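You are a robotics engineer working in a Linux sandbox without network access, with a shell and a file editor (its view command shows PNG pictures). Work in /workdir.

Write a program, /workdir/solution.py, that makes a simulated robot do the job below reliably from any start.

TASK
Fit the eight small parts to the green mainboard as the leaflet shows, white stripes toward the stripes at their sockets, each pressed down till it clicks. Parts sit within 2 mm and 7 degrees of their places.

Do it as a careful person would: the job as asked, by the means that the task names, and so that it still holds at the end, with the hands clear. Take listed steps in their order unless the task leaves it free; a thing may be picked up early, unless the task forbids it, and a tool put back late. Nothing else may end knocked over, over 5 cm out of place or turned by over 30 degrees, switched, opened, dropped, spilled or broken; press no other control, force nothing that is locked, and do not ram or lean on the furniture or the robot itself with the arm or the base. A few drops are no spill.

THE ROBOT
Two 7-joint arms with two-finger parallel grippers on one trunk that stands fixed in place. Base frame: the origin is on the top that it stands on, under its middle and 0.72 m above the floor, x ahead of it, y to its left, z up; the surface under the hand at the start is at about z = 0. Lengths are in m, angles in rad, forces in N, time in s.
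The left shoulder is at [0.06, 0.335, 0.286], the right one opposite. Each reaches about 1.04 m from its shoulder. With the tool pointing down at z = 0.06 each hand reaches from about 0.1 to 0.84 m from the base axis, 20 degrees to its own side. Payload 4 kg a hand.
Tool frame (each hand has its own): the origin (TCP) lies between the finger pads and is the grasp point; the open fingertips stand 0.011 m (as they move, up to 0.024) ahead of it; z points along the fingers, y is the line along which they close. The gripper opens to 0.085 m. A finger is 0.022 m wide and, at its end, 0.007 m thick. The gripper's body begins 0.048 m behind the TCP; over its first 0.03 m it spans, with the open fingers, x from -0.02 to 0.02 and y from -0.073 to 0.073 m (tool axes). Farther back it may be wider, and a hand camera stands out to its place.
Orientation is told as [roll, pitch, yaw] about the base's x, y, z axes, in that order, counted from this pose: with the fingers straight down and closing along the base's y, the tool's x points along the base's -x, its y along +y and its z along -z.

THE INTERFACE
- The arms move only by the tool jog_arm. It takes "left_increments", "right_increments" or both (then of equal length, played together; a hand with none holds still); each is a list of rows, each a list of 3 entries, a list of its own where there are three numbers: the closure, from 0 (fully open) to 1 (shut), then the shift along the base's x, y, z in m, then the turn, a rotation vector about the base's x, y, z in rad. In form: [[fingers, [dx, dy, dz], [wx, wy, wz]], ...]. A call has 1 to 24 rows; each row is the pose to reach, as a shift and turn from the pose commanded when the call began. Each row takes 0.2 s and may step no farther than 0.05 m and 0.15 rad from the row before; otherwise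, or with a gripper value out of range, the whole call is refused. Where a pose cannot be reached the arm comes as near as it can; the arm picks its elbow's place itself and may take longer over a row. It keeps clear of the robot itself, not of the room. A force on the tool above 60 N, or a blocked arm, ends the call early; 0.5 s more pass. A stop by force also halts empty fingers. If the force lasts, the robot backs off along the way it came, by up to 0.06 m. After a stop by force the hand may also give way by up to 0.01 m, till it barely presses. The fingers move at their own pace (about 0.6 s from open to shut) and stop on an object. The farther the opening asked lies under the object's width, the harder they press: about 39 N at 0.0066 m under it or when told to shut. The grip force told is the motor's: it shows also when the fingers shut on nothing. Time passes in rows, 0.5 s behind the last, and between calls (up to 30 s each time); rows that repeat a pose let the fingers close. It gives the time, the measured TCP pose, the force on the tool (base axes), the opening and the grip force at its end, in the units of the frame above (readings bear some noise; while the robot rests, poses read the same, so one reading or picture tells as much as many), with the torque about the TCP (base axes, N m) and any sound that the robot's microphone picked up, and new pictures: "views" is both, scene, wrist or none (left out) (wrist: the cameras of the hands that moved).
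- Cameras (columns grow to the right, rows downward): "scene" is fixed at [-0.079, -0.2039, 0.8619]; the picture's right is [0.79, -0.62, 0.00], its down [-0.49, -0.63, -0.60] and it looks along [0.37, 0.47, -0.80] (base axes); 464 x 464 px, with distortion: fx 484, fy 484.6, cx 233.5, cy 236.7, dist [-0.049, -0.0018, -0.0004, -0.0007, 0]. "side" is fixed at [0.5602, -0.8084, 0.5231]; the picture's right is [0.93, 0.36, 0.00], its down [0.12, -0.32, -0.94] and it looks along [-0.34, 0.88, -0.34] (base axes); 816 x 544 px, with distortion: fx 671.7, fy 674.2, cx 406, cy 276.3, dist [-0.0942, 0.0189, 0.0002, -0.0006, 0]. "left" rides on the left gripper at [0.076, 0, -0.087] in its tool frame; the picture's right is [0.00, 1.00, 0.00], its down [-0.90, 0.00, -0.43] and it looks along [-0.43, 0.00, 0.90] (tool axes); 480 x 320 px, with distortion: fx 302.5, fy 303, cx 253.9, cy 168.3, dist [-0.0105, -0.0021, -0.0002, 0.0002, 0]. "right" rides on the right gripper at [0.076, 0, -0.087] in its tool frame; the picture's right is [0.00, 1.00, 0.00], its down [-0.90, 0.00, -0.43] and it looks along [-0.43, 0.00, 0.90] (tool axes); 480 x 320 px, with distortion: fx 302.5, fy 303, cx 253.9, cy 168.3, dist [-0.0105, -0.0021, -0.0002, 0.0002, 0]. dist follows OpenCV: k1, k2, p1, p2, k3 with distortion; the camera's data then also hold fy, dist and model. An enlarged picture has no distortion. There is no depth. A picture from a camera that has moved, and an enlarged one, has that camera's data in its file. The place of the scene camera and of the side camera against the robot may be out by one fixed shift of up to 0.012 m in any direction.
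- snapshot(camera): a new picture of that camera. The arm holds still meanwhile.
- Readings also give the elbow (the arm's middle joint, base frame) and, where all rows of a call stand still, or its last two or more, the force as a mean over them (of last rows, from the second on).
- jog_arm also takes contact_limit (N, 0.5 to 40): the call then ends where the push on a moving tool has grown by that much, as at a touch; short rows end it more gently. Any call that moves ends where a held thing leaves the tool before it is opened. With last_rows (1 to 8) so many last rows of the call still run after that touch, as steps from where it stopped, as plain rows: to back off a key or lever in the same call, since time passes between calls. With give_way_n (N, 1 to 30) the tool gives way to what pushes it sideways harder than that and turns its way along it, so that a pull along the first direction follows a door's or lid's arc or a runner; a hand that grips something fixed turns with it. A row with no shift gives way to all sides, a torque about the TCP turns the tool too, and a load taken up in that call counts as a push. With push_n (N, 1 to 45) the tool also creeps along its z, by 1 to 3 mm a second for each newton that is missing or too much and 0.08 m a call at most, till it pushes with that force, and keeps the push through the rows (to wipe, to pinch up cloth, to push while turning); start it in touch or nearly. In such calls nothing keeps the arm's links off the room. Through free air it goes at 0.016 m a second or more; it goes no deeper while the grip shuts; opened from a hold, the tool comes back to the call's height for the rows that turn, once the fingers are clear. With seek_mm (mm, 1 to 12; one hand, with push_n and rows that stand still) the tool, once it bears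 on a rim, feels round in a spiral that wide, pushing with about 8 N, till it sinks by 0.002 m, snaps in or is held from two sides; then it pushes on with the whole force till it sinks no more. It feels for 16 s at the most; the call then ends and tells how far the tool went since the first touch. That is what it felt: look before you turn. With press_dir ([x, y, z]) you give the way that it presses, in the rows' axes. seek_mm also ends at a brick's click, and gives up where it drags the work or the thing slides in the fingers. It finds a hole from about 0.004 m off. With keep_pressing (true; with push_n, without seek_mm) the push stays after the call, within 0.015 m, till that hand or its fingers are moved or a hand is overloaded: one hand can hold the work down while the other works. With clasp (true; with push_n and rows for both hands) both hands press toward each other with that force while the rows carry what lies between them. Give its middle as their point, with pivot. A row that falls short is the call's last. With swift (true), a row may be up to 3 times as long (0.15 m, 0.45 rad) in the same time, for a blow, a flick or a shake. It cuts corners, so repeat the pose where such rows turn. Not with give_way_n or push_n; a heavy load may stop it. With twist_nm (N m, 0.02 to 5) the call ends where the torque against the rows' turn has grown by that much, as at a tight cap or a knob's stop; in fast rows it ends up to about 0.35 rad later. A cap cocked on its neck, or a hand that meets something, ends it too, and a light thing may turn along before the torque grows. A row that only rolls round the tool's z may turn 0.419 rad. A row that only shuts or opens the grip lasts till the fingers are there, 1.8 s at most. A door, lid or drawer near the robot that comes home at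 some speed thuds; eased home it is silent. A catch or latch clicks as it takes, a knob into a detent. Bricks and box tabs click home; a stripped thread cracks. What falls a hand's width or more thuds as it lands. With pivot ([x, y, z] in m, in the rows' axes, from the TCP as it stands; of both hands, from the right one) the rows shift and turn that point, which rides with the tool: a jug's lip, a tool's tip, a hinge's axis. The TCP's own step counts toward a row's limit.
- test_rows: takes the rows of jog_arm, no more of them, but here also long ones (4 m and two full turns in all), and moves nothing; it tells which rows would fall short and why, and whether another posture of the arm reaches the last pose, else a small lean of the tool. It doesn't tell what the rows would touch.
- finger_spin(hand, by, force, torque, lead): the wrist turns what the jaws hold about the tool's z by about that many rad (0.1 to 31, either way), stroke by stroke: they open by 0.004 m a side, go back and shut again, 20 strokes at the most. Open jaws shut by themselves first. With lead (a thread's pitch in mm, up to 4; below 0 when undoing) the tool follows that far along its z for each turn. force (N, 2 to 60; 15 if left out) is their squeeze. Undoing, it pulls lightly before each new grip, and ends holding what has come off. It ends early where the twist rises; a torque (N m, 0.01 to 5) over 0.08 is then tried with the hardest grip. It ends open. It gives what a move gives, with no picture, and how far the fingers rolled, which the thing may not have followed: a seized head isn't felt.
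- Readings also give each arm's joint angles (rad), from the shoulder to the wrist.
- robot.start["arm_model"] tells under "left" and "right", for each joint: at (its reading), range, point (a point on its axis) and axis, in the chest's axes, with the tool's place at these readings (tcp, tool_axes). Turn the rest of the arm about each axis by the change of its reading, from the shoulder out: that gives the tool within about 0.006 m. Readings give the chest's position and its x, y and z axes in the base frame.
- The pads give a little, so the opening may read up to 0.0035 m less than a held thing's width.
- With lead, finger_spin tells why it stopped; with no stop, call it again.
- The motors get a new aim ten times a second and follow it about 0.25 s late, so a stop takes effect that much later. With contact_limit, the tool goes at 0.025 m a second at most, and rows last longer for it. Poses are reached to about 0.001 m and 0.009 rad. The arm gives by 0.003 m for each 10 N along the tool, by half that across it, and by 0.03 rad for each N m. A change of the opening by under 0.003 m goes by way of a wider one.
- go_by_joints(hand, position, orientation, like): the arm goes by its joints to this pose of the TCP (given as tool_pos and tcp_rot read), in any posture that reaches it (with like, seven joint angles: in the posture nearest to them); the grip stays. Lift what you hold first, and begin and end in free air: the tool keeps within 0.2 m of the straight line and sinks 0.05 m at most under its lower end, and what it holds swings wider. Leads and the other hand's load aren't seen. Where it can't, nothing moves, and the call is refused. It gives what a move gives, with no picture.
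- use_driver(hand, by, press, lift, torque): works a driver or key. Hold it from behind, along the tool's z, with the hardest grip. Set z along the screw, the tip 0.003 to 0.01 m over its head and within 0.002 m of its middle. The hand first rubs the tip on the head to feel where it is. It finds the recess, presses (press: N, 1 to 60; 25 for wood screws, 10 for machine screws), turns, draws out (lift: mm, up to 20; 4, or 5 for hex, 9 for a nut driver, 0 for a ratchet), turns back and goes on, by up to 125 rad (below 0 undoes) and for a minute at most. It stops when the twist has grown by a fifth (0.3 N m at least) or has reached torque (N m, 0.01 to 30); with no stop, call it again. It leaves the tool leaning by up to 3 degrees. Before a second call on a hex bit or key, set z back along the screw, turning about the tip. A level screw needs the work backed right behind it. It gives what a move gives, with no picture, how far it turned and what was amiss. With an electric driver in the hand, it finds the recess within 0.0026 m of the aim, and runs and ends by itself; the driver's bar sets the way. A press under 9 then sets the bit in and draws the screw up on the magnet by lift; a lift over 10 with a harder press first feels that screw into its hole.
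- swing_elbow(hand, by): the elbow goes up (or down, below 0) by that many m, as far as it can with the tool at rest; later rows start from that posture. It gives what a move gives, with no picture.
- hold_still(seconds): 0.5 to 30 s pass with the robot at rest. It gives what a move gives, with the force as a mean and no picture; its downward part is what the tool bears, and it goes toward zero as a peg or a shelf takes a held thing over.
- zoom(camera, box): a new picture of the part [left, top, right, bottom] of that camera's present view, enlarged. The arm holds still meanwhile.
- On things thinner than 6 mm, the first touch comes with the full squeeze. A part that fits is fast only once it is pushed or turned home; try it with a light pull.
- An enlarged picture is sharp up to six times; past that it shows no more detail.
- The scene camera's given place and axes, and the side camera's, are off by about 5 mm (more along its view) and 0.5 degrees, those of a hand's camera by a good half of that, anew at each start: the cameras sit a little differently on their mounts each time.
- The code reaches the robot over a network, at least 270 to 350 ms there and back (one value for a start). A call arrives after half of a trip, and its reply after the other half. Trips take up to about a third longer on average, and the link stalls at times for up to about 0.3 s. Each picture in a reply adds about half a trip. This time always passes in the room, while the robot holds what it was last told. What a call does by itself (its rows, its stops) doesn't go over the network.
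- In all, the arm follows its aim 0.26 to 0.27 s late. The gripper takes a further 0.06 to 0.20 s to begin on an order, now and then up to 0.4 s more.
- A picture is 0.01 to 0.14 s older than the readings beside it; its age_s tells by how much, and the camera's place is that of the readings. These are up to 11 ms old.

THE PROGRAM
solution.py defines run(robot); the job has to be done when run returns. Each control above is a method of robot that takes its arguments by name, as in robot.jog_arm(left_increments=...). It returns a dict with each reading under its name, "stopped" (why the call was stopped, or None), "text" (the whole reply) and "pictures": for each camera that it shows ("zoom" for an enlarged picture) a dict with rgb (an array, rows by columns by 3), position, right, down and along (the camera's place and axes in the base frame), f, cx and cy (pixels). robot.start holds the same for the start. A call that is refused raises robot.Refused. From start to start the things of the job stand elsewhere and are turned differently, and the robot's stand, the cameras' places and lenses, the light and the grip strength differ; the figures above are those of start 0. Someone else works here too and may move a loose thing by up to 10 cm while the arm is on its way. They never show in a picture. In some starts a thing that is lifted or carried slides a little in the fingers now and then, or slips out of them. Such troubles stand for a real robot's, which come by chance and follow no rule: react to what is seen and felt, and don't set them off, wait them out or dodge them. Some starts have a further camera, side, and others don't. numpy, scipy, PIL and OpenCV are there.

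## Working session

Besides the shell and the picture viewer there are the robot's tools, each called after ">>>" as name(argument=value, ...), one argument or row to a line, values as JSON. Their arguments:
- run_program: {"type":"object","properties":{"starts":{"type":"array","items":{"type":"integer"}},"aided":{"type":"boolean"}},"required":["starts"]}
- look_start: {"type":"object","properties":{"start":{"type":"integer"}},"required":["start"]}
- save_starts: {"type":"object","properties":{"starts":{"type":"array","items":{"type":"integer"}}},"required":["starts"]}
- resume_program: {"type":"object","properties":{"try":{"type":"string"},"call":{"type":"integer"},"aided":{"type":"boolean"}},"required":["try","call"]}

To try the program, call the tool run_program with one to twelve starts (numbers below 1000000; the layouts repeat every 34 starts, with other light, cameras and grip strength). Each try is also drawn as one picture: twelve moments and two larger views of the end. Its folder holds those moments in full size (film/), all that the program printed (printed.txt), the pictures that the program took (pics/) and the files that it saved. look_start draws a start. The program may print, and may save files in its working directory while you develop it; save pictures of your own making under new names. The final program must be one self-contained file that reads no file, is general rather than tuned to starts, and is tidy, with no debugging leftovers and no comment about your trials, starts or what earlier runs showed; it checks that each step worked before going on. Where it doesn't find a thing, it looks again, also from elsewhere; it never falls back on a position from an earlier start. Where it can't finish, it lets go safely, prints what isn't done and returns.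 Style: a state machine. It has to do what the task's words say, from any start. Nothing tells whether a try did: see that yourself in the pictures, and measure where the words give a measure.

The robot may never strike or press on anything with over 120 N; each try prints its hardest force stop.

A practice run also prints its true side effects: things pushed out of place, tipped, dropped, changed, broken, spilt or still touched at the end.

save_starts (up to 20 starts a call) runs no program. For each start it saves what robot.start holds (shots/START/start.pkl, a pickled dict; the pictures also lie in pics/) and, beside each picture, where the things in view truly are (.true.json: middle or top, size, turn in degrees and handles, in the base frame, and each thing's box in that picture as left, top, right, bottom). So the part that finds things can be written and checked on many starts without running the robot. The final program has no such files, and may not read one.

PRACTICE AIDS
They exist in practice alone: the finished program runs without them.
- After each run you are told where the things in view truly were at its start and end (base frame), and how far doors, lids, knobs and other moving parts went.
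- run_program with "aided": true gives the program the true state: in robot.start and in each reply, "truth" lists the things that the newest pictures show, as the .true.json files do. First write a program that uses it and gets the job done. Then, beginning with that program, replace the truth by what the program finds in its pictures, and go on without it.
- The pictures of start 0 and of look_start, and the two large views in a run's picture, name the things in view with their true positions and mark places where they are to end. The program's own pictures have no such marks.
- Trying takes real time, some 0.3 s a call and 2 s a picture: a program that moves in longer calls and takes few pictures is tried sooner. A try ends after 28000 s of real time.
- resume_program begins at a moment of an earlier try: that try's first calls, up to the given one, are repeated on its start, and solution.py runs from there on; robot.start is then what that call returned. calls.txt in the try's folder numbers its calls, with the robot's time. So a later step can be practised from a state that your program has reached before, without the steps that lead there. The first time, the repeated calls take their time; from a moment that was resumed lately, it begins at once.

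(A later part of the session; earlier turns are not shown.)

```bash
cd /workdir; ls runs runs/010_start4; cut -c1-200 runs/010_start4/printed.txt | grep -v '^REACH\|^GRASP\|^LIFT\|^CARRY\|^RELEASE\|^CHECK\|spots' | head -190
```

```text
runs:
003_start4
004_start4
005_start0
006_start0
007_start4
008_start4
009_start4
010_start1
010_start22
010_start4
010_start9

runs/010_start4:
calls.txt
film
film.png
log.pkl
pics
printed.txt
solution.py
FIND_BOARD t0.0 cpu2
    locate_board [9.6s] [308.8 252.1   9.4] yaw -90.3 tilt 0.5 a 0.67
    refit_board [0.5s] #0 [310.5 253.2   7.6] yaw -90.4 tilt 0.3 a 0.76
PARK t0.0 cpu12
    locate_leaflet [9.3s] [573. 367. 136.] [505.5 373.4   3.9] yaw -94.4 tilt 62.9 a 0.25
      t33.7 joints {} err [-0.7  0.3  0.1] rot 0.005 F [-0.1, -0.2, 0.1] w 0.0857    [ 0.39 -0.01  0.4   0.    0.    0.01  0.01]
    locate_leaflet [8.5s] [573. 367. 136.] [505.6 373.5   3.8] yaw -94.4 tilt 63.0 a 0.25
CALIBRATE t33.7 cpu31
    refit_board [2.4s] #1 [303.3 254.5  -0.1] yaw -89.8 tilt 0.2 a 0.63
    refit_board [0.6s] #2 [308.5 256.4   1.9] yaw -90.1 tilt 0.9 a 0.42
    refit_board [0.5s] #3 [305.  256.8  -0.6] yaw -89.8 tilt 0.4 a 0.62
    refit_board [0.5s] #4 [305.  253.4   0.1] yaw -89.8 tilt 0.7 a 0.52
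    calibrate_mount [0.2s] mount [-2.2  0.   0.2] [-3.4  0.5  6.2] board [305.3 255.6  -0.1] yaw -90.2 tilt 0.2 scatter 7.9
    refit_board [1.4s] #5 [310.5 253.2   7.6] yaw -90.3 tilt 0.4 a 0.75
    refit_board [1.6s] #6 [308.1 248.   11.4] yaw -89.7 tilt 0.2 a 0.47
    locate_leaflet [11.3s] [551. 362. 139.] [481.  368.9   8.8] yaw -95.1 tilt 61.8 a 0.33
SURVEY t91.1 cpu50
      truth [('flat fuse', [0.425, 0.161, 0.002], -14.0, 87)]
    locate_part [1.0s] #8 flat fuse at [419. 161.  12.] [0.0] -> c [425.1 161.2   2.1] 1.7] yaw -13.9 tilt 87.1 a 0.64
      truth [('driver mo', [0.147, 0.228, 0.012], -11.0, 0)]
    locate_part [2.0s] #9 driver module at [145. 230.  11.] [0.0] -> c [147.3 228.4  11.5] -0. ] yaw -10.7 tilt 0.0 a 0.68
      truth [('fuse hold', [0.27, 0.405, 0.007], -90.0, 0)]
    locate_part [5.5s] #10 fuse holder at [270. 398.  12.] [0.0] -> c [268.  402.4   6.5]   0. ] yaw -0.0 tilt 0.0 a 0.46
      truth [('plug-in r', [0.183, 0.304, 0.017], -55.0, 0)]
    locate_part [7.3s] #11 relay at [173. 314.  12.] [0.0] -> c [183.  304.3  16.5]  0. ] yaw -54.7 tilt 0.0 a 0.47
      truth [('driver mo', [0.225, 0.509, 0.012], 9.0, 0)]
    locate_part [2.5s] #13 driver module at [222. 512.  12.] [0.0] -> c [224.4 509.9  11.5]   -0. ] yaw 9.0 tilt 0.0 a 0.67
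      truth [('driver mo', [0.33, 0.477, 0.012], 74.0, 0)]
    locate_part [1.7s] #14 driver module at [328. 478.  13.] [0.0] -> c [329.7 477.1  11.5]  -0. ] yaw 73.8 tilt 0.0 a 0.67
      truth [('motor con', [0.419, 0.436, 0.011], -179.0, 0)]
    locate_part [1.4s] #15 motor connector at [412. 435.  13.] [0.0] -> c [418.7 436.7  10.5] 0. ] yaw -179.5 tilt 0.0 a 0.63
      truth [('processor', [0.179, 0.18, 0.01], 101.0, 0)]
    locate_part [14.8s] #17 processor module at [179. 182.  11.] [0.0] -> c [179.8 179.6  10. ]  -0. ] yaw 99.2 tilt 0.0 a 0.38
      truth [('power con', [0.169, 0.103, 0.011], -126.0, 0)]
    locate_part [1.0s] #18 power connector at [171. 102.  11.] [0.0] -> c [169.4 103.9  10.5] 0. ] yaw -125.8 tilt 0.0 a 0.59
CHOOSE t147.8 cpu92
    plan_transfer [12.2s] driver module left socket 2 cost 1.2 (0, 0, -1) tilt 0/0 tip [ 0.   1.2 11.7] goal [331.2 235.5  19.4] yaw -90.2 tilt 0.2
      truth [('driver mo', [0.33, 0.477, 0.012], 74.0, 0)]
    locate_part [2.0s] #19 driver module at [330. 477.  12.] [0.0] -> c [329.6 477.1  11.5]  -0. ] yaw 73.6 tilt 0.0 a 0.75
      truth [('driver mo', [0.33, 0.476, 0.088], 74.0, 1)]
    locate_held [0.1s] #21 d [-0.08 -0.66  0.44] rot [ 0.004  0.009 -0.01 ] a 0.68 | c [330.1 476.9  88.2] 6.7] yaw 74.1 tilt 0.4 prior c [330.  476.2  88.6]
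ALIGN t206.0 cpu107
      truth [('driver mo', [0.33, 0.236, 0.045], -90.0, 0)]
    locate_held [0.1s] #22 d [-0.01 -0.03  0.08] rot [ 0.001 -0.001  0.001] a 0.67 | c [330.1 235.2  43.9] .3] yaw -90.1 tilt 0.3 prior c [330.  235.2  44. ]
INSERT t211.2 cpu107
      t215.2 jog {'push_n': 25, 'seek_mm': 3} err [ 0.6 -0.1 -9.7] rot 0.003 F [0.2, -0.7, 0.7] w 0.014 snap [0.0004, 0.0, -0.0048] stopped in row 3 (left hand): it sank and bears again, or is held fr
      truth [('driver mo', [0.331, 0.235, 0.031], -90.0, 0)]
    seated? #23 [ 0.8 -0.  -0.1] [ 0.003  0.002 -0.003] a 0.76
CHOOSE t219.4 cpu108
    plan_transfer [6.7s] driver module left socket 0 cost 1.4 (0, 350, 1) tilt 10/10 tip [ 0.   0.9 12.9] goal [331.4 311.4  19.6] yaw -90.2 tilt 0.2
      truth [('driver mo', [0.225, 0.509, 0.012], 9.0, 0)]
    locate_part [2.1s] #24 driver module at [224. 510.  12.] [0.0] -> c [224.1 508.8  11.6]    0. ] yaw 8.9 tilt 0.0 a 0.68
      truth [('driver mo', [0.223, 0.517, 0.088], 9.0, 0)]
    locate_held [0.1s] #26 d [ 0.53 -0.66  0.3 ] rot [ 0.006 -0.006  0.003] a 0.66 | c [222.  516.3  87.5] 75.9] yaw 8.6 tilt 0.4 prior c [222.8 515.9  87.8]
ALIGN t259.9 cpu118
      truth [('driver mo', [0.332, 0.31, 0.044], -90.0, 1)]
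    locate_held [0.1s] #27 d [ 0.04 -0.02 -0.08] rot [ 0.    -0.005  0.002] a 0.66 | c [331.3 310.4  43.4] .9] yaw -90.4 tilt 0.4 prior c [331.3 310.4  43.3]
INSERT t265.1 cpu118
      t269.2 jog {'push_n': 25, 'seek_mm': 3} err [ 0.4  0.  -9.5] rot 0.021 F [-0.6, 0.8, 0.7] w 0.0141 snap [0.0002, -0.0001, -0.005] stopped in row 3 (left hand): it sank and bears again, or is hel
      truth [('driver mo', [0.331, 0.311, 0.031], -90.0, 0)]
    seated? #28 [ 0.4 -0.6  0.2] [-0.005  0.005  0.002] a 0.71
CHOOSE t273.0 cpu118
    plan_transfer [2.6s] driver module right socket 1 cost 2.4 (0, 10, 1) tilt 10/10 tip [ 0.   1.3 12.7] goal [331.3 273.4  19.5] yaw -90.2 tilt 0.2
CALIBRATE t273.0 cpu121
      t280.6 joints {} err [-0.4 -0.3 -0. ] rot 0.004 F [0.4, 0.1, -0.5] w 0.018    [ 0.15 -0.    0.16  0.01 -0.    0.    0.01]
    refit_board [0.6s] #29 [302.8 254.7   0.8] yaw -90.0 tilt 0.1 a 0.65
    refit_board [0.5s] #30 [306.7 256.3   1.5] yaw -90.1 tilt 0.3 a 0.62
    refit_board [0.6s] #31 [305.8 253.   -0. ] yaw -90.1 tilt 0.5 a 0.67
    refit_board [0.6s] #32 [303.8 256.5   0.9] yaw -90.0 tilt 0.3 a 0.74
    calibrate_mount [0.1s] mount [1.7 0.8 1.1] [-0.3 -0.1  3.3] board [305.  254.8   0.1] yaw -90.2 tilt 0.1 scatter 1.5
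CHOOSE t319.8 cpu124
    plan_transfer [3.0s] driver module right socket 1 cost 0.8 (0, 10, 1) tilt 10/10 tip [ 0.   1.3 12.7] goal [331.  272.7  19.7] yaw -90.2 tilt 0.1
      truth [('driver mo', [0.147, 0.228, 0.012], -11.0, 0)]
    locate_part [1.6s] #33 driver module at [147. 228.  12.] [0.0] -> c [147.  227.9  11.5] -0. ] yaw -10.7 tilt 0.0 a 0.66
      truth [('driver mo', [0.146, 0.222, 0.087], -11.0, 0)]
    locate_held [0.1s] #35 d [ 0.1   0.45 -0.17] rot [ 0.002  0.004 -0.002] a 0.63 | c [146.2 221.1  87.7] .2] yaw -10.7 tilt 0.1 prior c [145.8 221.1  87.5]
ALIGN t354.1 cpu130
      truth [('driver mo', [0.33, 0.273, 0.044], -90.0, 0)]
    locate_held [0.1s] #36 d [ 0.08  0.01 -0.2 ] rot [ 0.004 -0.004  0.001] a 0.57 | c [329.9 272.5  44.6] .1] yaw -89.9 tilt 0.3 prior c [329.9 272.5  44.4]
INSERT t359.4 cpu130
      t366.4 jog {'push_n': 25, 'seek_mm': 3} err [-0.1  0.1 -8.6] rot 0.011 F [-0.4, 0.2, 0.6] w 0.014 snap [0.0, 0.0002, -0.005] stopped in row 3 (right hand): it sank and bears again, or is held fr
      truth [('driver mo', [0.331, 0.273, 0.031], -90.0, 1)]
    seated? #37 [-0.1  0.  -0.2] [ 0.004 -0.011 -0.005] a 0.67
CHOOSE t370.4 cpu130
    plan_transfer [2.7s] processor module right socket 3 cost 0.4 (0, 0, -1) tilt 0/0 tip [ 0.   0.3 11.4] goal [282.1 308.9  19.6] yaw -90.2 tilt 0.1
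      truth [('processor', [0.179, 0.18, 0.01], 101.0, 0)]
    locate_part [3.2s] #38 processor module at [180. 180.  10.] [0.0] -> c [178.7 179.2  10.1]  0. ] yaw 100.4 tilt 0.0 a 0.64
      truth [('processor', [0.178, 0.179, 0.086], 101.0, 0)]
    locate_held [0.1s] #40 d [-0.17  0.46 -0.04] rot [0.003 0.001 0.002] a 0.62 | c [178.1 178.3  85.7] .7] yaw 100.6 tilt 0.2 prior c [178.2 178.8  85.7]
ALIGN t407.4 cpu137
      truth [('processor', [0.281, 0.308, 0.041], -90.0, 0)]
    locate_held [0.2s] #41 d [ 0.28  0.   -0.43] rot [ 0.002  0.002 -0.003] a 0.56 | c [281.8 308.8  41.7] .7] yaw -90.0 tilt 0.1 prior c [282.1 308.8  41.3]
INSERT t412.8 cpu138
      t416.7 jog {'push_n': 25, 'seek_mm': 3} err [-0.4  0.4 -8.7] rot 0.003 F [0.0, -0.7, 0.3] w 0.0189 snap [0.0, 0.0, -0.005] stopped in row 3 (right hand): it sank and bears again, or is held from
      truth [('processor', [0.282, 0.309, 0.03], -90.0, 0)]
    seated? #42 [-0.3 -0.3  0.2] [ 0.006 -0.    -0.003] a 0.67
CHOOSE t420.8 cpu138
    plan_transfer [3.2s] relay right socket 4 cost 0.5 (0, 350, 1) tilt 10/10 tip [ 0.  -1.2 13.7] goal [329.7 194.7  19.6] yaw -90.2 tilt 0.1
      truth [('plug-in r', [0.183, 0.304, 0.017], -55.0, 0)]
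    locate_part [0.8s] #43 relay at [183. 304.  17.] [0.0] -> c [182.8 303.5  16.5]  0. ] yaw -54.7 tilt 0.0 a 0.64
      truth [('plug-in r', [0.189, 0.308, 0.093], -55.0, 0)]
    locate_held [0.0s] #45 d [ 0.    0.48 -0.74] rot [0.003 0.013 0.003] a 0.67 | c [189.7 307.4  94.1] .6] yaw -54.7 tilt 0.5 prior c [189.3 307.8  93.4]
ALIGN t451.2 cpu143
      truth [('plug-in r', [0.33, 0.195, 0.05], -90.0, 1)]
    locate_held [0.1s] #46 d [ 0.16  0.03 -0.23] rot [-0.     0.011  0.002] a 0.54 | c [330.  194.9  51.1] .6] yaw -90.2 tilt 0.8 prior c [329.8 195.   50.9]
INSERT t458.3 cpu143
      t462.7 jog {'push_n': 25, 'seek_mm': 3} err [  0.7  -0.5 -10.8] rot 0.005 F [-0.3, -1.2, -0.1] w 0.0241 snap [-0.0003, 0.0002, -0.0064] stopped in row 3 (right hand): it sank and bears again, or
      truth [('plug-in r', [0.33, 0.195, 0.036], -90.0, 0)]
    seated? #47 [ 0.3 -0.1 -0.4] [ 0.011  0.002 -0.003] a 0.63
CHOOSE t466.5 cpu143
    plan_transfer [0.3s] flat fuse left socket 5 cost 4.8 (0, 320, 1) tilt 47/40 tip [ 0.   6.  10.2] goal [277.  271.9  20.1] yaw -90.2 tilt 0.1
      t481.2 joints {} err [-0.  -0.2 -0.7] rot 0.003 F [0.6, -0.6, -1.1] w 0.028    [ 0.31 -0.01  0.31  0.01  0.    0.    0.01]
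      truth [('flat fuse', [0.425, 0.161, 0.002], -14.0, 87)]
    locate_part [0.4s] #48 flat fuse at [425. 161.   2.] [0.0] -> c [424.2 161.4   2.1] 1.7] yaw -13.6 tilt 87.1 a 0.69
      t499.3 jog {'contact_limit': 3} err [ 0.4 -0.4  1. ] rot 0.003 F [-0.1, 0.1, 1.4] w 0.0278   stopped in row 7 (left hand): the force on the tool changed by as much as was asked; the c 
      truth [('flat fuse', [0.418, 0.134, 0.067], -15.0, 86)]
    locate_held [0.0s] #50 d [ 0.42 -0.44  0.07] rot [-0.004 -0.006  0.006] a 0.59 | c [416.9 133.8  66.9] 3] yaw -14.3 tilt 86.6 prior c [417.3 133.4  66.6]
      t508.8 joints {} err [ 15.9 -25.1  -3.7] rot 0.310 F [-0.1, 0.9, 0.1] w 0.0   stopped (left hand): the held thing left the tool; the commanded pose is now the measured  [ 0.08 -0.05 -0.    0.05 
RECOVER t508.8 cpu145
CHOOSE t510.6 cpu145
SURVEY t510.6 cpu145
      truth [('flat fuse', [0.414, 0.192, 0.002], 142.0, 87)]
    locate_part [0.5s] #52 flat fuse at [411. 188.  12.] [0.0] -> c [414.2 191.3   2.1] 1.7] yaw -38.0 tilt 87.1 a 0.64
CHOOSE t516.7 cpu146
    plan_transfer [3.1s] flat fuse left socket None cost 7.7 (0, 280, -1) tilt 7/7 tip [ 0.  -0.1  9.3] goal [244.8  80.    1.7] yaw 89.8 tilt 87.1
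      truth [('flat fuse', [0.414, 0.192, 0.002], 142.0, 87)]
    locate_part [0.5s] #53 flat fuse at [414. 191.   2.] [0.0] -> c [414.5 191.6   2.1] 1.7] yaw -37.9 tilt 87.1 a 0.69
      truth [('flat fuse', [0.411, 0.189, 0.078], 142.0, 86)]
    locate_held [0.0s] #55 d [-0.34 -0.45  0.12] rot [ 0.    -0.003  0.002] a 0.64 | c [411.6 188.6  77.9] 4] yaw -37.9 tilt 87.0 prior c [411.  188.6  77.9]
SET_DOWN t561.0 cpu151
      truth [('flat fuse', [0.259, 0.079, 0.08], -90.0, 86)]
    locate_held [0.0s] #56 d [-0.02 -0.12 -0.05] rot [0.001 0.001 0.002] a 0.58 | c [258.6  79.6  79.1] .6] yaw 89.8 tilt 86.9 prior c [258.7  79.5  79.1]
      t568.3 jog {'contact_limit': 2} err [-0.4  0.1  1.8] rot 0.005 F [0.2, 0.0, 0.6] w 0.0189   stopped in row 11 (left hand): the force on the tool changed by as much as was asked; the  
CHOOSE t572.1 cpu151
    plan_transfer [0.3s] flat fuse left socket 5 cost 4.3 (0, 320, -1) tilt 47/40 tip [ 0.   5.9 10.2] goal [277.  271.9  20.1] yaw -90.2 tilt 0.1
      truth [('flat fuse', [0.254, 0.08, 0.002], -90.0, 87)]
    locate_part [0.6s] #57 flat fuse at [254.  80.   2.] [0.0] -> c [253.7  80.    2.1]  1.7] yaw 89.9 tilt 87.1 a 0.55
      truth [('flat fuse', [0.254, 0.08, 0.002], -90.0, 87)]
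    locate_part [0.4s] #59 flat fuse at [278.  81.  12.] [0.0] -> c [253.8  80.    2.1]  1.7] yaw 89.6 tilt 87.1 a 0.66
      truth [('flat fuse', [0.254, 0.08, 0.002], -90.0, 87)]
    locate_part [0.3s] #60 power connector at [278.  81.  12.] [0.0] -> c None  a 0.00
      truth [('power con', [0.169, 0.103, 0.011], -126.0, 0)]
    locate_part [0.5s] #61 power connector at [198. 101.  12.] [0.0] -> c [166.8 103.8  10.5] 0. ] yaw -127.1 tilt 0.0 a 0.63
CHOOSE t577.2 cpu154
    plan_transfer [0.2s] flat fuse left socket 5 cost 4.2 (0, 320, -1) tilt 47/40 tip [ 0.   6.  10.2] goal [277.  271.9  20.1] yaw -90.2 tilt 0.1
      truth [('flat fuse', [0.254, 0.08, 0.002], -90.0, 87)]
    locate_part [0.4s] #62 flat fuse at [254.  80.   2.] [0.0] -> c [253.6  80.    2.1]  1.7] yaw 89.5 tilt 87.1 a 0.51
      truth [('flat fuse', [0.254, 0.08, 0.002], -90.0, 87)]
    locate_part [0.6s] #64 flat fuse at [278.  81.  12.] [0.0] -> c [253.8  80.    2.1]  1.7] yaw 89.5 tilt 87.1 a 0.64
      truth [('power con', [0.169, 0.103, 0.011], -126.0, 0)]
    locate_part [0.5s] #65 power connector at [198. 101.  12.] [0.0] -> c [166.7 103.9  10.5] 0. ] yaw -127.2 tilt 0.0 a 0.63
CHOOSE t583.0 cpu156
    plan_transfer [0.2s] flat fuse left socket 5 cost 4.2 (0, 320, -1) tilt 47/40 tip [ 0.   6.  10.2] goal [277.  271.9  20.1] yaw -90.2 tilt 0.1
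      truth [('flat fuse', [0.254, 0.08, 0.002], -90.0, 87)]
    locate_part [0.5s] #66 flat fuse at [254.  80.   2.] [0.0] -> c [253.7  80.    2.1]  1.7] yaw 89.4 tilt 87.1 a 0.51
      truth [('flat fuse', [0.254, 0.08, 0.002], -90.0, 87)]
    locate_part [0.4s] #68 flat fuse at [278.  81.  12.] [0.0] -> c [253.8  80.    2.1]  1.7] yaw 89.6 tilt 87.1 a 0.66
      truth [('power con', [0.169, 0.103, 0.011], -126.0, 0)]
    locate_part [0.5s] #69 power connector at [198. 101.  12.] [0.0] -> c [166.8 103.8  10.5] 0. ] yaw -125.8 tilt 0.0 a 0.64
CHOOSE t588.1 cpu158
    plan_transfer [0.2s] flat fuse left socket 5 cost 4.2 (0, 320, -1) tilt 47/40 tip [ 0.   6.  10.2] goal [277.  271.9  20.1] yaw -90.2 tilt 0.1
      truth [('flat fuse', [0.254, 0.08, 0.002], -90.0, 87)]
    locate_part [0.5s] #70 flat fuse at [254.  80.   2.] [0.0] -> c [253.6  80.    2.1]  1.7] yaw 89.5 tilt 87.1 a 0.51
      truth [('flat fuse', [0.254, 0.08, 0.002], -90.0, 87)]
    locate_part [0.5s] #72 flat fuse at [278.  81.  12.] [0.0] -> c [253.8  80.    2.1]  1.7] yaw 89.5 tilt 87.1 a 0.65
      truth [('power con', [0.169, 0.103, 0.011], -126.0, 0)]
    locate_part [0.5s] #73 power connector at [196. 101.  12.] [0.0] -> c [166.8 103.8  10.5] 0. ] yaw -125.7 tilt 0.0 a 0.64
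CHOOSE t593.0 cpu161
    plan_transfer [0.2s] flat fuse left socket 5 cost 4.2 (0, 320, -1) tilt 47/40 tip [ 0.   6.  10.2] goal [277.  271.9  20.1] yaw -90.2 tilt 0.1
      truth [('flat fuse', [0.254, 0.08, 0.002], -90.0, 87)]
    locate_part [0.5s] #74 flat fuse at [254.  80.   2.] [0.0] -> c [253.7  80.    2.1]  1.7] yaw 89.4 tilt 87.1 a 0.50
      truth [('flat fuse', [0.254, 0.08, 0.002], -90.0, 87)]
    locate_part [0.7s] #76 flat fuse at [278.  81.  12.] [0.0] -> c [253.8  80.    2.1]  1.7] yaw 89.5 tilt 87.1 a 0.65
      truth [('power con', [0.169, 0.103, 0.011], -126.0, 0)]
    locate_part [0.7s] #77 power connector at [198. 101.  12.] [0.0] -> c [166.8 103.9  10.5] 0. ] yaw -125.8 tilt 0.0 a 0.64
CHOOSE t598.5 cpu164
    plan_transfer [0.3s] flat fuse left socket 5 cost 4.2 (0, 320, -1) tilt 47/40 tip [ 0.   6.  10.2] goal [277.  271.9  20.1] yaw -90.2 tilt 0.1
      truth [('flat fuse', [0.254, 0.08, 0.002], -90.0, 87)]
    locate_part [0.8s] #78 flat fuse at [254.  80.   2.] [0.0] -> c [253.7  80.    2.1]  1.7] yaw 89.4 tilt 87.1 a 0.51
      truth [('flat fuse', [0.254, 0.08, 0.002], -90.0, 87)]
    locate_part [0.8s] #80 flat fuse at [278.  81.  12.] [0.0] -> c [253.8  80.    2.1]  1.7] yaw 89.6 tilt 87.1 a 0.63
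      truth [('power con', [0.169, 0.103, 0.011], -126.0, 0)]
    locate_part [1.0s] #81 power connector at [198. 101.  12.] [0.0] -> c [166.7 103.8  10.5] 0. ] yaw -127.1 tilt 0.0 a 0.63
CHOOSE t604.1 cpu168
    plan_transfer [0.5s] flat fuse left socket 5 cost 4.2 (0, 320, -1) tilt 47/40 tip [ 0.   6.  10.2] goal [277.  271.9  20.1] yaw -90.2 tilt 0.1
      truth [('flat fuse', [0.254, 0.08, 0.002], -90.0, 87)]
    locate_part [0.8s] #82 flat fuse at [254.  80.   2.] [0.0] -> c [253.6  80.    2.1]  1.7] yaw 89.5 tilt 87.1 a 0.51
      truth [('flat fuse', [0.254, 0.08, 0.002], -90.0, 87)]
    locate_part [0.9s] #84 flat fuse at [278.  81.  12.] [0.0] -> c [253.8  80.    2.1]  1.7] yaw 89.5 tilt 87.1 a 0.66
      truth [('power con', [0.169, 0.103, 0.011], -126.0, 0)]
```

```bash
cd /workdir; cat > dev/brief.sh <<'E'
#!/bin/sh
# brief.sh run-folder : the log without routine lines
cut -c1-${W:-190} /workdir/runs/$1/printed.txt | grep -v '^REACH t\|^GRASP t\|^LIFT t\|^CARRY t\|^RELEASE t\|^CHECK t\|^INSERT t\|^ALIGN t\|spots \[\|joints {} err.*    \[' | sed 's/stopped in row.*//'
E
chmod +x dev/brief.sh; dev/brief.sh 010_start22 | grep -v 'locate_part.*a 0.[4-9]' | head -150
```

```text
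FIND_BOARD t0.0 cpu2
    locate_board [9.9s] [192.6  17.    6.4] yaw -90.0 tilt 0.9 a 0.53
    refit_board [0.6s] #0 [197.2   5.2  15.9] yaw -90.2 tilt 0.9 a 0.64
PARK t0.0 cpu13
    locate_leaflet [8.4s] [495. -86. 135.] [425.9 -81.8   3.9] yaw -92.4 tilt 62.6 a 0.29
    locate_leaflet [7.9s] [495. -86. 135.] [426.7 -82.1   3. ] yaw -92.1 tilt 62.7 a 0.26
CALIBRATE t30.1 cpu30
    refit_board [2.7s] #1 [203.9   6.   -3.9] yaw -90.0 tilt 0.2 a 0.69
    refit_board [0.6s] #2 [206.    5.2  -2.7] yaw -89.7 tilt 0.3 a 0.49
    refit_board [0.6s] #3 [204.6   6.5  -3.9] yaw -89.9 tilt 0.7 a 0.49
    refit_board [0.5s] #4 [203.2   3.2  -2.9] yaw -90.0 tilt 0.5 a 0.52
    calibrate_mount [0.2s] mount [ 1.2  1.7 -2.9] [-0.8 -2.4  1.6] board [205.2   4.8  -0.5] yaw -90.0 tilt 0.1 scatter 4.1
    refit_board [1.7s] #5 [196.9   6.   15.3] yaw -90.2 tilt 0.9 a 0.66
    refit_board [1.4s] #6 [202.6   2.9  10.3] yaw -90.0 tilt 0.2 a 0.80
    locate_leaflet [7.9s] [495. -84. 131.] [426.1 -79.7  -0.7] yaw -92.8 tilt 62.6 a 0.32
SURVEY t79.8 cpu47
      truth [('flat fuse', [0.064, 0.03, 0.002], 46.0, 87)]
      truth [('driver mo', [0.078, 0.126, 0.012], 178.0, 0)]
      truth [('driver mo', [0.328, -0.044, 0.012], 168.0, 0)]
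      truth [('motor con', [0.337, -0.202, 0.011], 47.0, 0)]
      truth [('processor', [0.095, 0.073, 0.01], 18.0, 0)]
      truth [('fuse hold', [0.17, 0.155, 0.007], -90.0, 0)]
      truth [('power con', [0.224, -0.173, 0.011], -96.0, 0)]
      truth [('driver mo', [0.179, 0.213, 0.012], 37.0, 0)]
      truth [('plug-in r', [0.236, 0.168, 0.017], 7.0, 0)]
CHOOSE t96.2 cpu83
    plan_transfer [12.4s] driver module right socket 2 cost 0.2 (0, 0, -1) tilt 0/0 tip [ 0.   1.2 11.7] goal [231.2 -15.2  19.1] yaw -90.0 tilt 0.1
      truth [('driver mo', [0.328, -0.044, 0.012], 168.0, 0)]
      truth [('driver mo', [0.329, -0.044, 0.089], 167.0, 0)]
    locate_held [0.1s] #19 d [-0.6   0.36  0.67] rot [-0.002  0.01   0.007] a 0.63 | c [329.  -44.4  88.1] .5] yaw 167.3 tilt 0.6 prior c [328.8 -43.7  88.7]
      truth [('driver mo', [0.231, -0.016, 0.045], -90.0, 0)]
    locate_held [0.1s] #20 d [0.01 0.04 0.06] rot [-0.    -0.003 -0.002] a 0.61 | c [231.1 -15.5  44.4] .8] yaw -90.0 tilt 0.2 prior c [231.1 -15.5  44.4]
      t193.6 jog {'push_n': 25, 'seek_mm': 3} err [ 0.6  0.2 -8.6] rot 0.003 F [0.6, -1.0, 1.3] w 0.0142 snap [0.0002, 0.0, -0.0047] 
      truth [('driver mo', [0.231, -0.015, 0.031], -90.0, 0)]
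    seated? #21 [-0.8  0.1  0.1] [ 0.001 -0.006 -0.001] a 0.72
CHOOSE t197.5 cpu100
    plan_transfer [6.7s] driver module right socket 0 cost 0.2 (0, 0, 1) tilt 0/0 tip [ 0.   1.2 11.7] goal [231.2  60.8  19.1] yaw -90.0 tilt 0.1
      truth [('driver mo', [0.078, 0.126, 0.012], 178.0, 0)]
CHOOSE t213.5 cpu110
    plan_transfer [6.7s] driver module right socket 0 cost 0.2 (0, 0, -1) tilt 0/0 tip [ 0.   1.2 11.7] goal [231.2  60.8  19.1] yaw -90.0 tilt 0.1
      truth [('driver mo', [0.078, 0.126, 0.012], 178.0, 0)]
      truth [('driver mo', [0.078, 0.126, 0.09], 179.0, 0)]
    locate_held [0.1s] #26 d [-0.43  0.31  0.72] rot [0.003 0.003 0.001] a 0.58 | c [ 78.  125.2  89.4] .9] yaw 178.6 tilt 0.3 prior c [ 77.6 125.6  90.1]
      truth [('driver mo', [0.231, 0.06, 0.044], -90.0, 0)]
    locate_held [0.2s] #27 d [-0.06  0.04  0.14] rot [ 0.001 -0.001 -0.   ] a 0.59 | c [231.8  60.2  43.4] .8] yaw -90.1 tilt 0.1 prior c [231.7  60.2  43.5]
      t261.8 jog {'push_n': 25, 'seek_mm': 3} err [ 1.3  0.6 -9.4] rot 0.008 F [1.0, -0.3, 0.0] w 0.014 snap [0.0004, 0.0001, -0.0046] 
      truth [('driver mo', [0.231, 0.061, 0.031], -90.0, 0)]
    seated? #28 [-0.5  0.  -0.1] [-0.    -0.007  0.004] a 0.70
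CHOOSE t266.1 cpu121
    plan_transfer [3.0s] driver module right socket 1 cost 0.3 (0, 0, 1) tilt 0/0 tip [ 0.   1.2 11.7] goal [231.2  22.8  19.1] yaw -90.0 tilt 0.1
      truth [('driver mo', [0.179, 0.213, 0.012], 37.0, 0)]
      truth [('driver mo', [0.179, 0.212, 0.089], 37.0, 0)]
    locate_held [0.1s] #31 d [0.04 0.37 0.29] rot [-0.003 -0.002  0.002] a 0.61 | c [180.  212.1  89.4] 7.8] yaw 37.0 tilt 0.2 prior c [179.7 211.9  89.7]
      truth [('driver mo', [0.231, 0.023, 0.043], -90.0, 0)]
    locate_held [0.1s] #32 d [-0.01 -0.01 -0.06] rot [ 0.002 -0.007 -0.   ] a 0.56 | c [230.7  22.8  42.7] .2] yaw -89.9 tilt 0.4 prior c [230.7  22.8  42.6]
      t309.0 jog {'push_n': 25, 'seek_mm': 3} err [ 0.4  0.2 -8.8] rot 0.012 F [-0.5, -0.5, 0.6] w 0.0139 snap [0.0001, 0.0001, -0.0046] 
      truth [('driver mo', [0.231, 0.023, 0.031], -90.0, 0)]
    seated? #33 [-0.3  0.   0.2] [-0.004  0.002  0.003] a 0.65
CHOOSE t313.2 cpu127
    plan_transfer [2.3s] processor module right socket 3 cost 0.4 (0, 0, 1) tilt 0/0 tip [ 0.   6.3 11.4] goal [182.2  58.8  19. ] yaw -90.0 tilt 0.1
      truth [('processor', [0.095, 0.073, 0.01], 18.0, 0)]
    locate_part [12.6s] #34 processor module at [97. 72. 10.] [0.0] -> c [94.1 75.9 10.1] 0. ] yaw -162.2 tilt 0.0 a 0.38
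CHOOSE t323.1 cpu143
    plan_transfer [2.1s] processor module right socket 3 cost 0.2 (0, 0, -1) tilt 0/0 tip [ 0.   0.3 11.4] goal [182.2  58.8  19. ] yaw -90.0 tilt 0.1
      truth [('processor', [0.095, 0.073, 0.01], 18.0, 0)]
CHOOSE t341.0 cpu149
    plan_transfer [2.7s] processor module right socket 3 cost 0.2 (0, 0, 1) tilt 0/0 tip [ 0.   3.3 11.4] goal [182.2  58.8  19. ] yaw -90.0 tilt 0.1
      truth [('processor', [0.095, 0.073, 0.01], 18.0, 0)]
      truth [('processor', [0.096, 0.073, 0.087], 18.0, 0)]
    locate_held [0.1s] #40 d [0.31 0.37 0.4 ] rot [-0.004 -0.002  0.001] a 0.49 | c [96.1 72.5 87.1] 7. ] yaw 18.0 tilt 0.4 prior c [95.8 72.1 87.5]
      truth [('processor', [0.182, 0.059, 0.044], -90.0, 0)]
    locate_held [0.2s] #41 d [ 0.11  0.03 -0.26] rot [ 0.     0.002 -0.001] a 0.51 | c [181.9  58.3  43.4] .3] yaw -89.8 tilt 0.1 prior c [181.8  58.3  43.1]
      t383.0 jog {'push_n': 25, 'seek_mm': 3} err [ 0.2  0.1 -8.6] rot 0.008 F [0.4, -0.4, 0.6] w 0.0189 snap [0.0003, 0.0002, -0.0049] 
      truth [('processor', [0.182, 0.059, 0.03], -90.0, 0)]
    seated? #42 [ 0.1 -0.3  0.6] [-0.    -0.003  0.   ] a 0.57
CHOOSE t387.2 cpu157
    plan_transfer [4.9s] relay right socket 4 cost 0.3 (0, 0, 1) tilt 0/0 tip [ 0.  -0.1 11.5] goal [230.2 -55.2  19. ] yaw -90.0 tilt 0.1
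      truth [('plug-in r', [0.236, 0.168, 0.017], 7.0, 0)]
      truth [('plug-in r', [0.238, 0.169, 0.092], 7.0, 0)]
    locate_held [0.0s] #45 d [ 0.34  0.31 -0.04] rot [ 0.002  0.    -0.001] a 0.57 | c [238.  169.2  92.7] 76.1] yaw 6.7 tilt 0.1 prior c [237.7 168.8  92.6]
      truth [('plug-in r', [0.23, -0.056, 0.051], -90.0, 0)]
    locate_held [0.1s] #46 d [-0.14  0.08  0.32] rot [-0.003  0.025  0.002] a 0.52 | c [230.2 -56.2  50.9] .4] yaw -90.1 tilt 1.5 prior c [230.4 -56.1  51.3]
      t434.1 jog {'push_n': 25, 'seek_mm': 3} err [ -0.2  -0.1 -10.6] rot 0.012 F [-0.9, -1.0, 1.3] w 0.0242 snap [-0.0003, 0.0, -0.0062] 
      truth [('plug-in r', [0.23, -0.055, 0.036], -90.0, 1)]
    seated? #47 [-0.  -0.1 -0.1] [ 0.002  0.002 -0.003] a 0.50
CHOOSE t438.7 cpu168
    plan_transfer [5.8s] flat fuse right socket None cost 11.2 (2, 250, 1) tilt 20/20 tip [ 4.   2.4 12.8] goal [248.5 186.5   1.7] yaw 45.0 tilt 87.1
      truth [('flat fuse', [0.064, 0.03, 0.002], 46.0, 87)]
      t460.0 jog {'contact_limit': 3} err [-0.1 -0.3  1.5] rot 0.005 F [0.1, -0.8, 0.5] w 0.0216   
      truth [('flat fuse', [0.072, 0.041, 0.076], 44.0, 86)]
    locate_held [1.0s] #50 d [-0.02  0.01  0.01] rot [-0.001 -0.002  0.002] a 0.30 | c [72.1 40.3 76.2] .7] yaw 45.6 tilt 87.0 prior c [72.1 40.4 76.2]
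SET_DOWN t471.0 cpu176
      truth [('flat fuse', [0.264, 0.191, 0.077], 44.0, 86)]
    locate_held [0.0s] #51 d [0.09 0.1  0.12] rot [-0.001  0.009  0.003] a 0.43 | c [263.7 190.   75.9] .4] yaw 45.0 tilt 86.9 prior c [263.6 190.   76.1]
      t478.4 jog {'contact_limit': 2} err [0.4 0.4 1.9] rot 0.002 F [1.0, 0.7, 0.1] w 0.0125   
CHOOSE t482.5 cpu176
    plan_transfer [0.3s] flat fuse right socket 5 cost 4.0 (0, 320, 1) tilt 47/40 tip [ 0.   6.  10.2] goal [177.2  21.8  19.5] yaw -90.0 tilt 0.1
      truth [('flat fuse', [0.255, 0.18, 0.002], 44.0, 87)]
      t502.7 jog {'contact_limit': 3} err [-0.2 -0.   0.8] rot 0.003 F [0.2, 0.4, 1.4] w 0.0275   
      truth [('flat fuse', [0.275, 0.158, 0.066], 45.0, 86)]
    locate_held [0.0s] #54 d [0.39 0.27 0.46] rot [ 0.005  0.012 -0.008] a 0.62 | c [276.1 158.2  65.3] .9] yaw 44.3 tilt 87.6 prior c [276.3 157.6  65.4]
      truth [('flat fuse', [0.179, 0.023, 0.042], -90.0, 2)]
    locate_held [0.0s] #55 d [-0.25 -0.11  0.27] rot [ 0.003 -0.009 -0.005] a 0.58 | c [177.7  22.2  41.9] .4] yaw -90.0 tilt 0.7 prior c [178.   22.1  42. ]
      t531.3 jog {'push_n': 25, 'seek_mm': 3} err [  3.9   0.8 -13.7] rot 0.160 F [-0.3, -0.2, 1.9] w 0.0193 snap [0.0036, 0.0003, -0.0085] 
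      truth [('flat fuse', [0.177, 0.022, 0.029], -90.0, 1)]
    seated? #56 [-0.3 -0.2  0.7] [-0. -0.  0.] a 0.78
CHOOSE t535.5 cpu177
    plan_transfer [2.3s] motor connector right socket 6 cost 0.7 (0, 0, -1) tilt 0/0 tip [ 0.   0.1 12.1] goal [175.2 -17.2  19. ] yaw -90.0 tilt 0.1
      truth [('motor con', [0.337, -0.202, 0.011], 47.0, 0)]
      truth [('motor con', [0.337, -0.201, 0.087], 47.0, 0)]
    locate_held [0.0s] #59 d [-0.77  0.33  1.03] rot [ 0.003 -0.001 -0.002] a 0.66 | c [ 336.5 -200.9   86.7] 6.2] yaw 47.0 tilt 0.2 prior c [ 337.3 -201.2   87.7]
      truth [('motor con', [0.175, -0.018, 0.044], -90.0, 0)]
    locate_held [0.1s] #60 d [ 0.32 -0.03 -0.43] rot [-0.002 -0.     0.001] a 0.60 | c [175.6 -17.9  42.9] .4] yaw -90.0 tilt 0.3 prior c [175.9 -17.8  42.5]
      t581.4 jog {'push_n': 25, 'seek_mm': 3} err [ 0.1  0.4 -9.8] rot 0.003 F [-0.3, 0.9, 1.7] w 0.0207 snap [0.0001, 0.0002, -0.0046] 
      truth [('motor con', [0.175, -0.017, 0.03], -90.0, 0)]
    seated? #61 [-1.1 -0.3  0.2] [-0.001  0.001 -0.001] a 0.78
CHOOSE t585.8 cpu181
    plan_transfer [4.2s] power connector right socket 7 cost 1.2 (1, 340, 1) tilt 20/20 tip [ 5.4 -0.  13.5] goal [175.2 -55.2  19. ] yaw -90.0 tilt 0.1
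      truth [('power con', [0.224, -0.173, 0.011], -96.0, 0)]
      truth [('power con', [0.226, -0.158, 0.084], -96.0, 0)]
    locate_held [0.1s] #64 d [-0.28  0.33  0.17] rot [ 0.005 -0.    -0.003] a 0.42 | c [ 226.  -158.2   84.5] .9] yaw -95.7 tilt 0.4 prior c [ 225.7 -157.8   84.5]
      truth [('power con', [0.174, -0.054, 0.043], -90.0, 1)]
    locate_held [0.1s] #65 d [-0.09  0.01  0.4 ] rot [-0.     0.011  0.001] a 0.50 | c [174.2 -54.9  42.6] .1] yaw -90.2 tilt 0.7 prior c [174.2 -54.7  43. ]
      t625.9 jog {'push_n': 25, 'seek_mm': 3} err [ -0.6   0.  -10.6] rot 0.009 F [-1.2, -0.5, 0.8] w 0.0127 snap [-0.0001, 0.0003, -0.0052] 
      truth [('power con', [0.175, -0.055, 0.03], -90.0, 1)]
    seated? #66 [-0.4  0.1  0.1] [0.    0.002 0.004] a 0.74
CHOOSE t630.0 cpu188
FINISH t630.0 cpu188
All eight parts are fitted.
```

```bash
cd /workdir; dev/brief.sh 010_start9 | grep -v 'locate_part.*a 0.[4-9]' | grep -v truth | head -120
```

```text
FIND_BOARD t0.0 cpu2
    locate_board [13.9s] [208.6 393.5   3.2] yaw -90.2 tilt 0.0 a 0.37
    refit_board [0.5s] #0 [209.2 396.7   6.1] yaw -90.5 tilt 1.0 a 0.25
    locate_board [9.3s] [203.5 362.8   6. ] yaw -89.8 tilt 0.3 a 0.66
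    refit_board [0.6s] #1 [199.7 355.1  10.5] yaw -89.7 tilt 0.3 a 0.69
PARK t0.0 cpu27
    locate_leaflet [8.4s] [507. 381. 136.] [437.2 380.9   4.9] yaw -91.0 tilt 62.3 a 0.33
    locate_leaflet [8.1s] [507. 381. 136.] [437.2 381.4   5. ] yaw -90.9 tilt 62.1 a 0.35
CALIBRATE t49.5 cpu43
    refit_board [3.1s] #2 [206.6 353.8   1.1] yaw -90.1 tilt 0.2 a 0.61
    refit_board [0.6s] #3 [205.  357.6   0.1] yaw -90.3 tilt 0.9 a 0.49
    refit_board [0.5s] #4 [203.6 352.7  -0.2] yaw -89.9 tilt 0.3 a 0.70
    refit_board [0.6s] #5 [203.8 355.2   1.6] yaw -90.3 tilt 0.3 a 0.44
    calibrate_mount [0.2s] mount [ 0.6 -1.9  0.7] [-2.3  4.4  2.2] board [204.8 354.8  -0.3] yaw -90.2 tilt 0.2 scatter 1.4
    refit_board [1.7s] #6 [209.2 362.6   6.5] yaw -90.3 tilt 0.7 a 0.57
    refit_board [1.6s] #7 [200.4 356.3   9.7] yaw -89.7 tilt 0.3 a 0.69
    locate_leaflet [10.1s] [503. 375. 134.] [432.8 376.3   2.6] yaw -90.9 tilt 62.0 a 0.34
SURVEY t101.6 cpu63
CHOOSE t169.9 cpu93
    plan_transfer [13.1s] driver module left socket 0 cost 1.3 (0, 330, 1) tilt 30/30 tip [ 0.  -1.3 15.5] goal [230.9 410.7  19.4] yaw -90.2 tilt 0.2
    locate_held [0.1s] #25 d [-0.37 -0.08 -0.13] rot [0.007 0.    0.008] a 0.68 | c [208.4 554.7  82.2] .6] yaw -89.0 tilt 0.2 prior c [208.7 554.6  81.9]
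    locate_held [0.2s] #26 d [-0.16  0.    0.24] rot [-0.    -0.007 -0.001] a 0.61 | c [229.1 409.4  43.2] .7] yaw -90.2 tilt 0.5 prior c [229.3 409.4  43.3]
      t230.4 jog {'push_n': 25, 'seek_mm': 3} err [ 0.6  0.3 -9.6] rot 0.030 F [-0.1, 0.2, 1.6] w 0.0138 snap [0.001, 0.0002, -0.0055] 
    seated? #27 [-0.  -0.3  0.3] [-0.01  -0.001  0.001] a 0.47
CHOOSE t234.5 cpu110
    plan_transfer [7.5s] driver module left socket 2 cost 1.4 (0, 330, 1) tilt 30/30 tip [ 0.  -1.3 15.5] goal [230.7 334.7  19.2] yaw -90.2 tilt 0.2
    locate_held [0.1s] #30 d [0.12 0.02 0.06] rot [-0.003  0.001 -0.001] a 0.67 | c [257.4 139.8  82.8] 3] yaw -143.6 tilt 0.1 prior c [257.3 139.9  82.9]
    locate_held [0.1s] #31 d [ 0.06 -0.   -0.09] rot [ 0.001 -0.006  0.   ] a 0.63 | c [229.9 336.1  43.7] .1] yaw -90.4 tilt 0.3 prior c [229.8 336.1  43.6]
      t283.1 jog {'push_n': 25, 'seek_mm': 3} err [-0.1  0.3 -9.9] rot 0.027 F [0.0, -0.5, 2.6] w 0.0141 snap [0.0009, -0.0001, -0.0049] 
    seated? #32 [ 0.1 -0.   0.5] [-0.021  0.002 -0.001] a 0.72
CHOOSE t287.2 cpu123
    plan_transfer [2.6s] driver module left socket 1 cost 1.8 (0, 340, -1) tilt 20/20 tip [ 0.  -1.7 14.7] goal [230.8 372.7  19.3] yaw -90.2 tilt 0.2
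    locate_held [0.1s] #35 d [ 0.01 -0.08  0.42] rot [-0.003 -0.006  0.001] a 0.64 | c [377.1 383.9  85.9] 3] yaw -123.9 tilt 0.4 prior c [377.3 383.9  86.2]
    locate_held [0.1s] #36 d [ 0.19 -0.   -0.24] rot [-0.002 -0.001  0.003] a 0.57 | c [231.  372.7  43.3] .7] yaw -90.5 tilt 0.2 prior c [231.1 372.7  43. ]
      t327.1 jog {'push_n': 25, 'seek_mm': 3} err [ 0.7 -0.2 -8.9] rot 0.009 F [-0.6, 0.9, 1.1] w 0.014 snap [0.0003, 0.0, -0.0046] 
    seated? #37 [-0.   0.5  0.3] [-0.003 -0.002  0.005] a 0.71
CHOOSE t331.1 cpu128
    plan_transfer [2.3s] processor module left socket 3 cost 2.2 (0, 320, 1) tilt 40/40 tip [ 0.  -6.3 17.3] goal [181.9 408.9  19.3] yaw -90.2 tilt 0.2
    locate_held [0.1s] #40 d [-0.23 -0.04 -0.03] rot [0.002 0.005 0.001] a 0.70 | c [259.2 659.2  77.4] 7.3] yaw 87.5 tilt 0.3 prior c [259.1 659.2  77.2]
    locate_held [0.1s] #41 d [-0.03 -0.02  0.08] rot [-0.    -0.    -0.001] a 0.65 | c [181.6 408.7  40.3] .3] yaw -89.9 tilt 0.3 prior c [181.6 408.7  40.4]
      t379.5 jog {'push_n': 25, 'seek_mm': 3} err [  0.4   0.6 -10.3] rot 0.027 F [-0.6, -0.3, 1.2] w 0.0189 snap [0.0003, 0.0001, -0.0053] 
    seated? #42 [ 0.  -0.1  0.3] [-0.007  0.001 -0.003] a 0.45
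CHOOSE t383.6 cpu135
    plan_transfer [3.7s] relay right socket 4 cost 3.9 (0, 330, -1) tilt 30/30 tip [ 0.  -3.7 17.7] goal [229.6 294.7  19.1] yaw -90.2 tilt 0.2
CALIBRATE t383.6 cpu138
    refit_board [0.5s] #43 [204.8 351.2   3.5] yaw -90.1 tilt 0.4 a 0.63
    refit_board [0.6s] #44 [204.2 355.3   4.6] yaw -90.1 tilt 0.2 a 0.55
    refit_board [0.5s] #45 [207.9 352.2   3.4] yaw -90.1 tilt 0.5 a 0.66
    refit_board [0.3s] #46 [202.9 351.3   3.8] yaw -89.9 tilt 0.3 a 0.61
    calibrate_mount [0.2s] mount [ 2.2 -2.   3.4] [ 2.8 -0.9  7. ] board [205.3 354.5   0.2] yaw -90.5 tilt 0.1 scatter 2.6
CHOOSE t445.0 cpu145
    plan_transfer [2.8s] relay right socket 4 cost 2.4 (0, 330, -1) tilt 30/30 tip [ 0.  -3.7 17.7] goal [229.8 294.3  19.7] yaw -90.5 tilt 0.1
    locate_held [0.1s] #49 d [-0.53 -0.1  -0.23] rot [-0.008 -0.02   0.012] a 0.48 | c [267.2 478.4  89.2] .6] yaw 168.2 tilt 1.3 prior c [267.4 478.9  89.2]
    locate_held [0.0s] #50 d [ 1.27 -0.41 -1.36] rot [-0.003  0.012 -0.002] a 0.44 | c [227.7 295.2  51.8] .3] yaw -90.8 tilt 0.6 prior c [228.  295.6  50. ]
      t499.6 jog {'push_n': 25, 'seek_mm': 3} err [ 0.5 -0.4 -9.6] rot 0.009 F [-1.3, -1.0, -0.6] w 0.0237 snap [0.0003, -0.0002, -0.0062] 
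    seated? #51 [-0.2  1.   0.1] [-0.003 -0.001  0.002] a 0.47
CHOOSE t503.5 cpu152
    plan_transfer [2.3s] flat fuse left socket None cost 8.7 (0, 270, 1) tilt 3/3 tip [ 0.  -0.9 12.2] goal [250.6 610.9   1.7] yaw 44.5 tilt 87.1
    locate_held [0.0s] #54 d [-0.01  0.02 -0.44] rot [-0.    -0.008  0.   ] a 0.69 | c [388.5 543.3  78.4] 7.8] yaw 7.9 tilt 86.6 prior c [388.5 543.2  77.9]
SET_DOWN t559.9 cpu172
    locate_held [0.0s] #55 d [-0.07 -0.17  0.12] rot [ 0.    -0.004  0.002] a 0.69 | c [255.7 605.5  79.1] .6] yaw 44.4 tilt 87.0 prior c [255.8 605.7  79.2]
      t567.0 jog {'contact_limit': 2} err [0.5 0.2 1.9] rot 0.003 F [-0.4, 0.5, 0.5] w 0.0192   
CHOOSE t571.3 cpu172
    plan_transfer [0.2s] flat fuse left socket 5 cost 4.1 (0, 320, 1) tilt 47/40 tip [ 0.   6.  10.2] goal [177.4 371.7  20.1] yaw -90.5 tilt 0.1
      t585.6 jog {'contact_limit': 6} err [-0.9  3.   0. ] rot 0.003 F [-0.1, 0.6, 0.7] w 0.0282    
    locate_held [0.0s] #58 d [0.34 0.46 0.22] rot [-0.01   0.006  0.011] a 0.61 | c [277.2 583.8  66.4] . ] yaw 43.8 tilt 87.7 prior c [277.2 583.2  66.3]
CARRY: a move was refused: it found no way there; nothing moved
RECOVER t596.1 cpu173
SET_DOWN t602.8 cpu174
      t609.4 jog {'contact_limit': 2} err [0.3 0.3 2. ] rot 0.005 F [-0.1, 0.0, -0.1] w 0.0193   
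CHOOSE t613.3 cpu174
    plan_transfer [0.3s] flat fuse left socket 5 cost 4.2 (0, 320, -1) tilt 47/40 tip [ 0.   6.  10.2] goal [177.4 371.7  20.1] yaw -90.5 tilt 0.1
    locate_part [0.7s] #62 power connector at [271. 588.  12.] [0.0] -> c None  a 0.00
CHOOSE t625.6 cpu178
    plan_transfer [0.3s] flat fuse left socket 5 cost 4.1 (0, 320, -1) tilt 47/40 tip [ 0.   6.  10.2] goal [177.4 371.7  20.1] yaw -90.5 tilt 0.1
CHOOSE t632.5 cpu181
    plan_transfer [0.3s] flat fuse left socket 5 cost 4.1 (0, 320, -1) tilt 47/40 tip [ 0.   6.  10.2] goal [177.4 371.7  20.1] yaw -90.5 tilt 0.1
CHOOSE t638.3 cpu184
    plan_transfer [0.2s] flat fuse left socket 5 cost 4.1 (0, 320, -1) tilt 47/40 tip [ 0.   6.  10.2] goal [177.4 371.7  20.1] yaw -90.5 tilt 0.1
    locate_held [0.0s] #72 d [-0.09  0.18 -0.36] rot [-0.002  0.045  0.004] a 0.67 | c [276.5 582.9  67.1] .2] yaw 45.4 tilt 84.6 prior c [276.5 583.2  66.8]
    locate_held [0.1s] #73 d [ 0.16 -0.17 -0.21] rot [-0.     0.002 -0.   ] a 0.55 | c [176.2 371.4  42.8] .3] yaw -90.6 tilt 0.3 prior c [176.2 371.5  42.6]
      t680.9 jog {'push_n': 25, 'seek_mm': 3} err [  1.6  -0.3 -10.9] rot 0.070 F [0.5, 1.2, 2.4] w 0.0194 snap [0.0018, -0.0005, -0.0064] 
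    seated? #74 [-0.1  0.4  0.1] [0.003 0.    0.002] a 0.61
CHOOSE t684.9 cpu187
    plan_transfer [3.3s] motor connector left socket 6 cost 2.0 (0, 320, 1) tilt 40/40 tip [ 0.  -5.9 16.6] goal [175.1 332.7  19.6] yaw -90.5 tilt 0.1
CHOOSE t701.6 cpu193
    plan_transfer [2.6s] motor connector left socket 6 cost 1.9 (0, 320, 1) tilt 40/40 tip [ 0.  -5.9 16.6] goal [175.1 332.7  19.6] yaw -90.5 tilt 0.1
    locate_held [0.0s] #81 d [-1.21 -0.09  0.89] rot [-0.004 -0.012  0.004] a 0.60 | c [365.  413.   78.8] 3] yaw -168.4 tilt 0.6 prior c [365.2 411.5  78.7]
    locate_held [0.0s] #82 d [-0.28 -0.07  0.38] rot [-0.001  0.015 -0.   ] a 0.63 | c [173.6 332.8  44.2] .7] yaw -90.6 tilt 1.1 prior c [174.1 332.7  44.3]
      t743.5 jog {'push_n': 25, 'seek_mm': 3} err [-1.1  1.  -9.9] rot 0.045 F [-0.3, -0.1, 2.3] w 0.0204 snap [-0.0012, 0.0001, -0.007] 
    seated? #83 [-0.1  0.   0.3] [-0.006 -0.003 -0.007] a 0.53
CHOOSE t747.6 cpu199
    plan_transfer [3.8s] power connector right socket 7 cost 1.7 (0, 350, 1) tilt 10/10 tip [ 0.   3.2 10. ] goal [174.8 294.7  19.6] yaw -90.5 tilt 0.1
    locate_held [0.1s] #86 d [-1.28 -0.18  0.57] rot [-0.003 -0.02  -0.   ] a 0.47 | c [315.5 199.3  86. ] .5] yaw 176.2 tilt 1.2 prior c [315.2 198.   86.3]
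    locate_held [0.1s] #87 d [-0.31  0.09  0.3 ] rot [-0.001  0.016 -0.001] a 0.44 | c [174.2 294.2  44.2] .7] yaw -90.4 tilt 1.0 prior c [174.5 294.3  44.5]
      t837.3 jog {'push_n': 25, 'seek_mm': 3} err [ -0.6   0.3 -11.2] rot 0.032 F [0.1, -0.7, 1.4] w 0.015 snap [0.0008, -0.0001, -0.0058] 
    seated? #88 [-0.4  0.3  0.3] [-0.003  0.001 -0.001] a 0.59
CHOOSE t841.4 cpu228
FINISH t841.4 cpu228
All eight parts are fitted.
```

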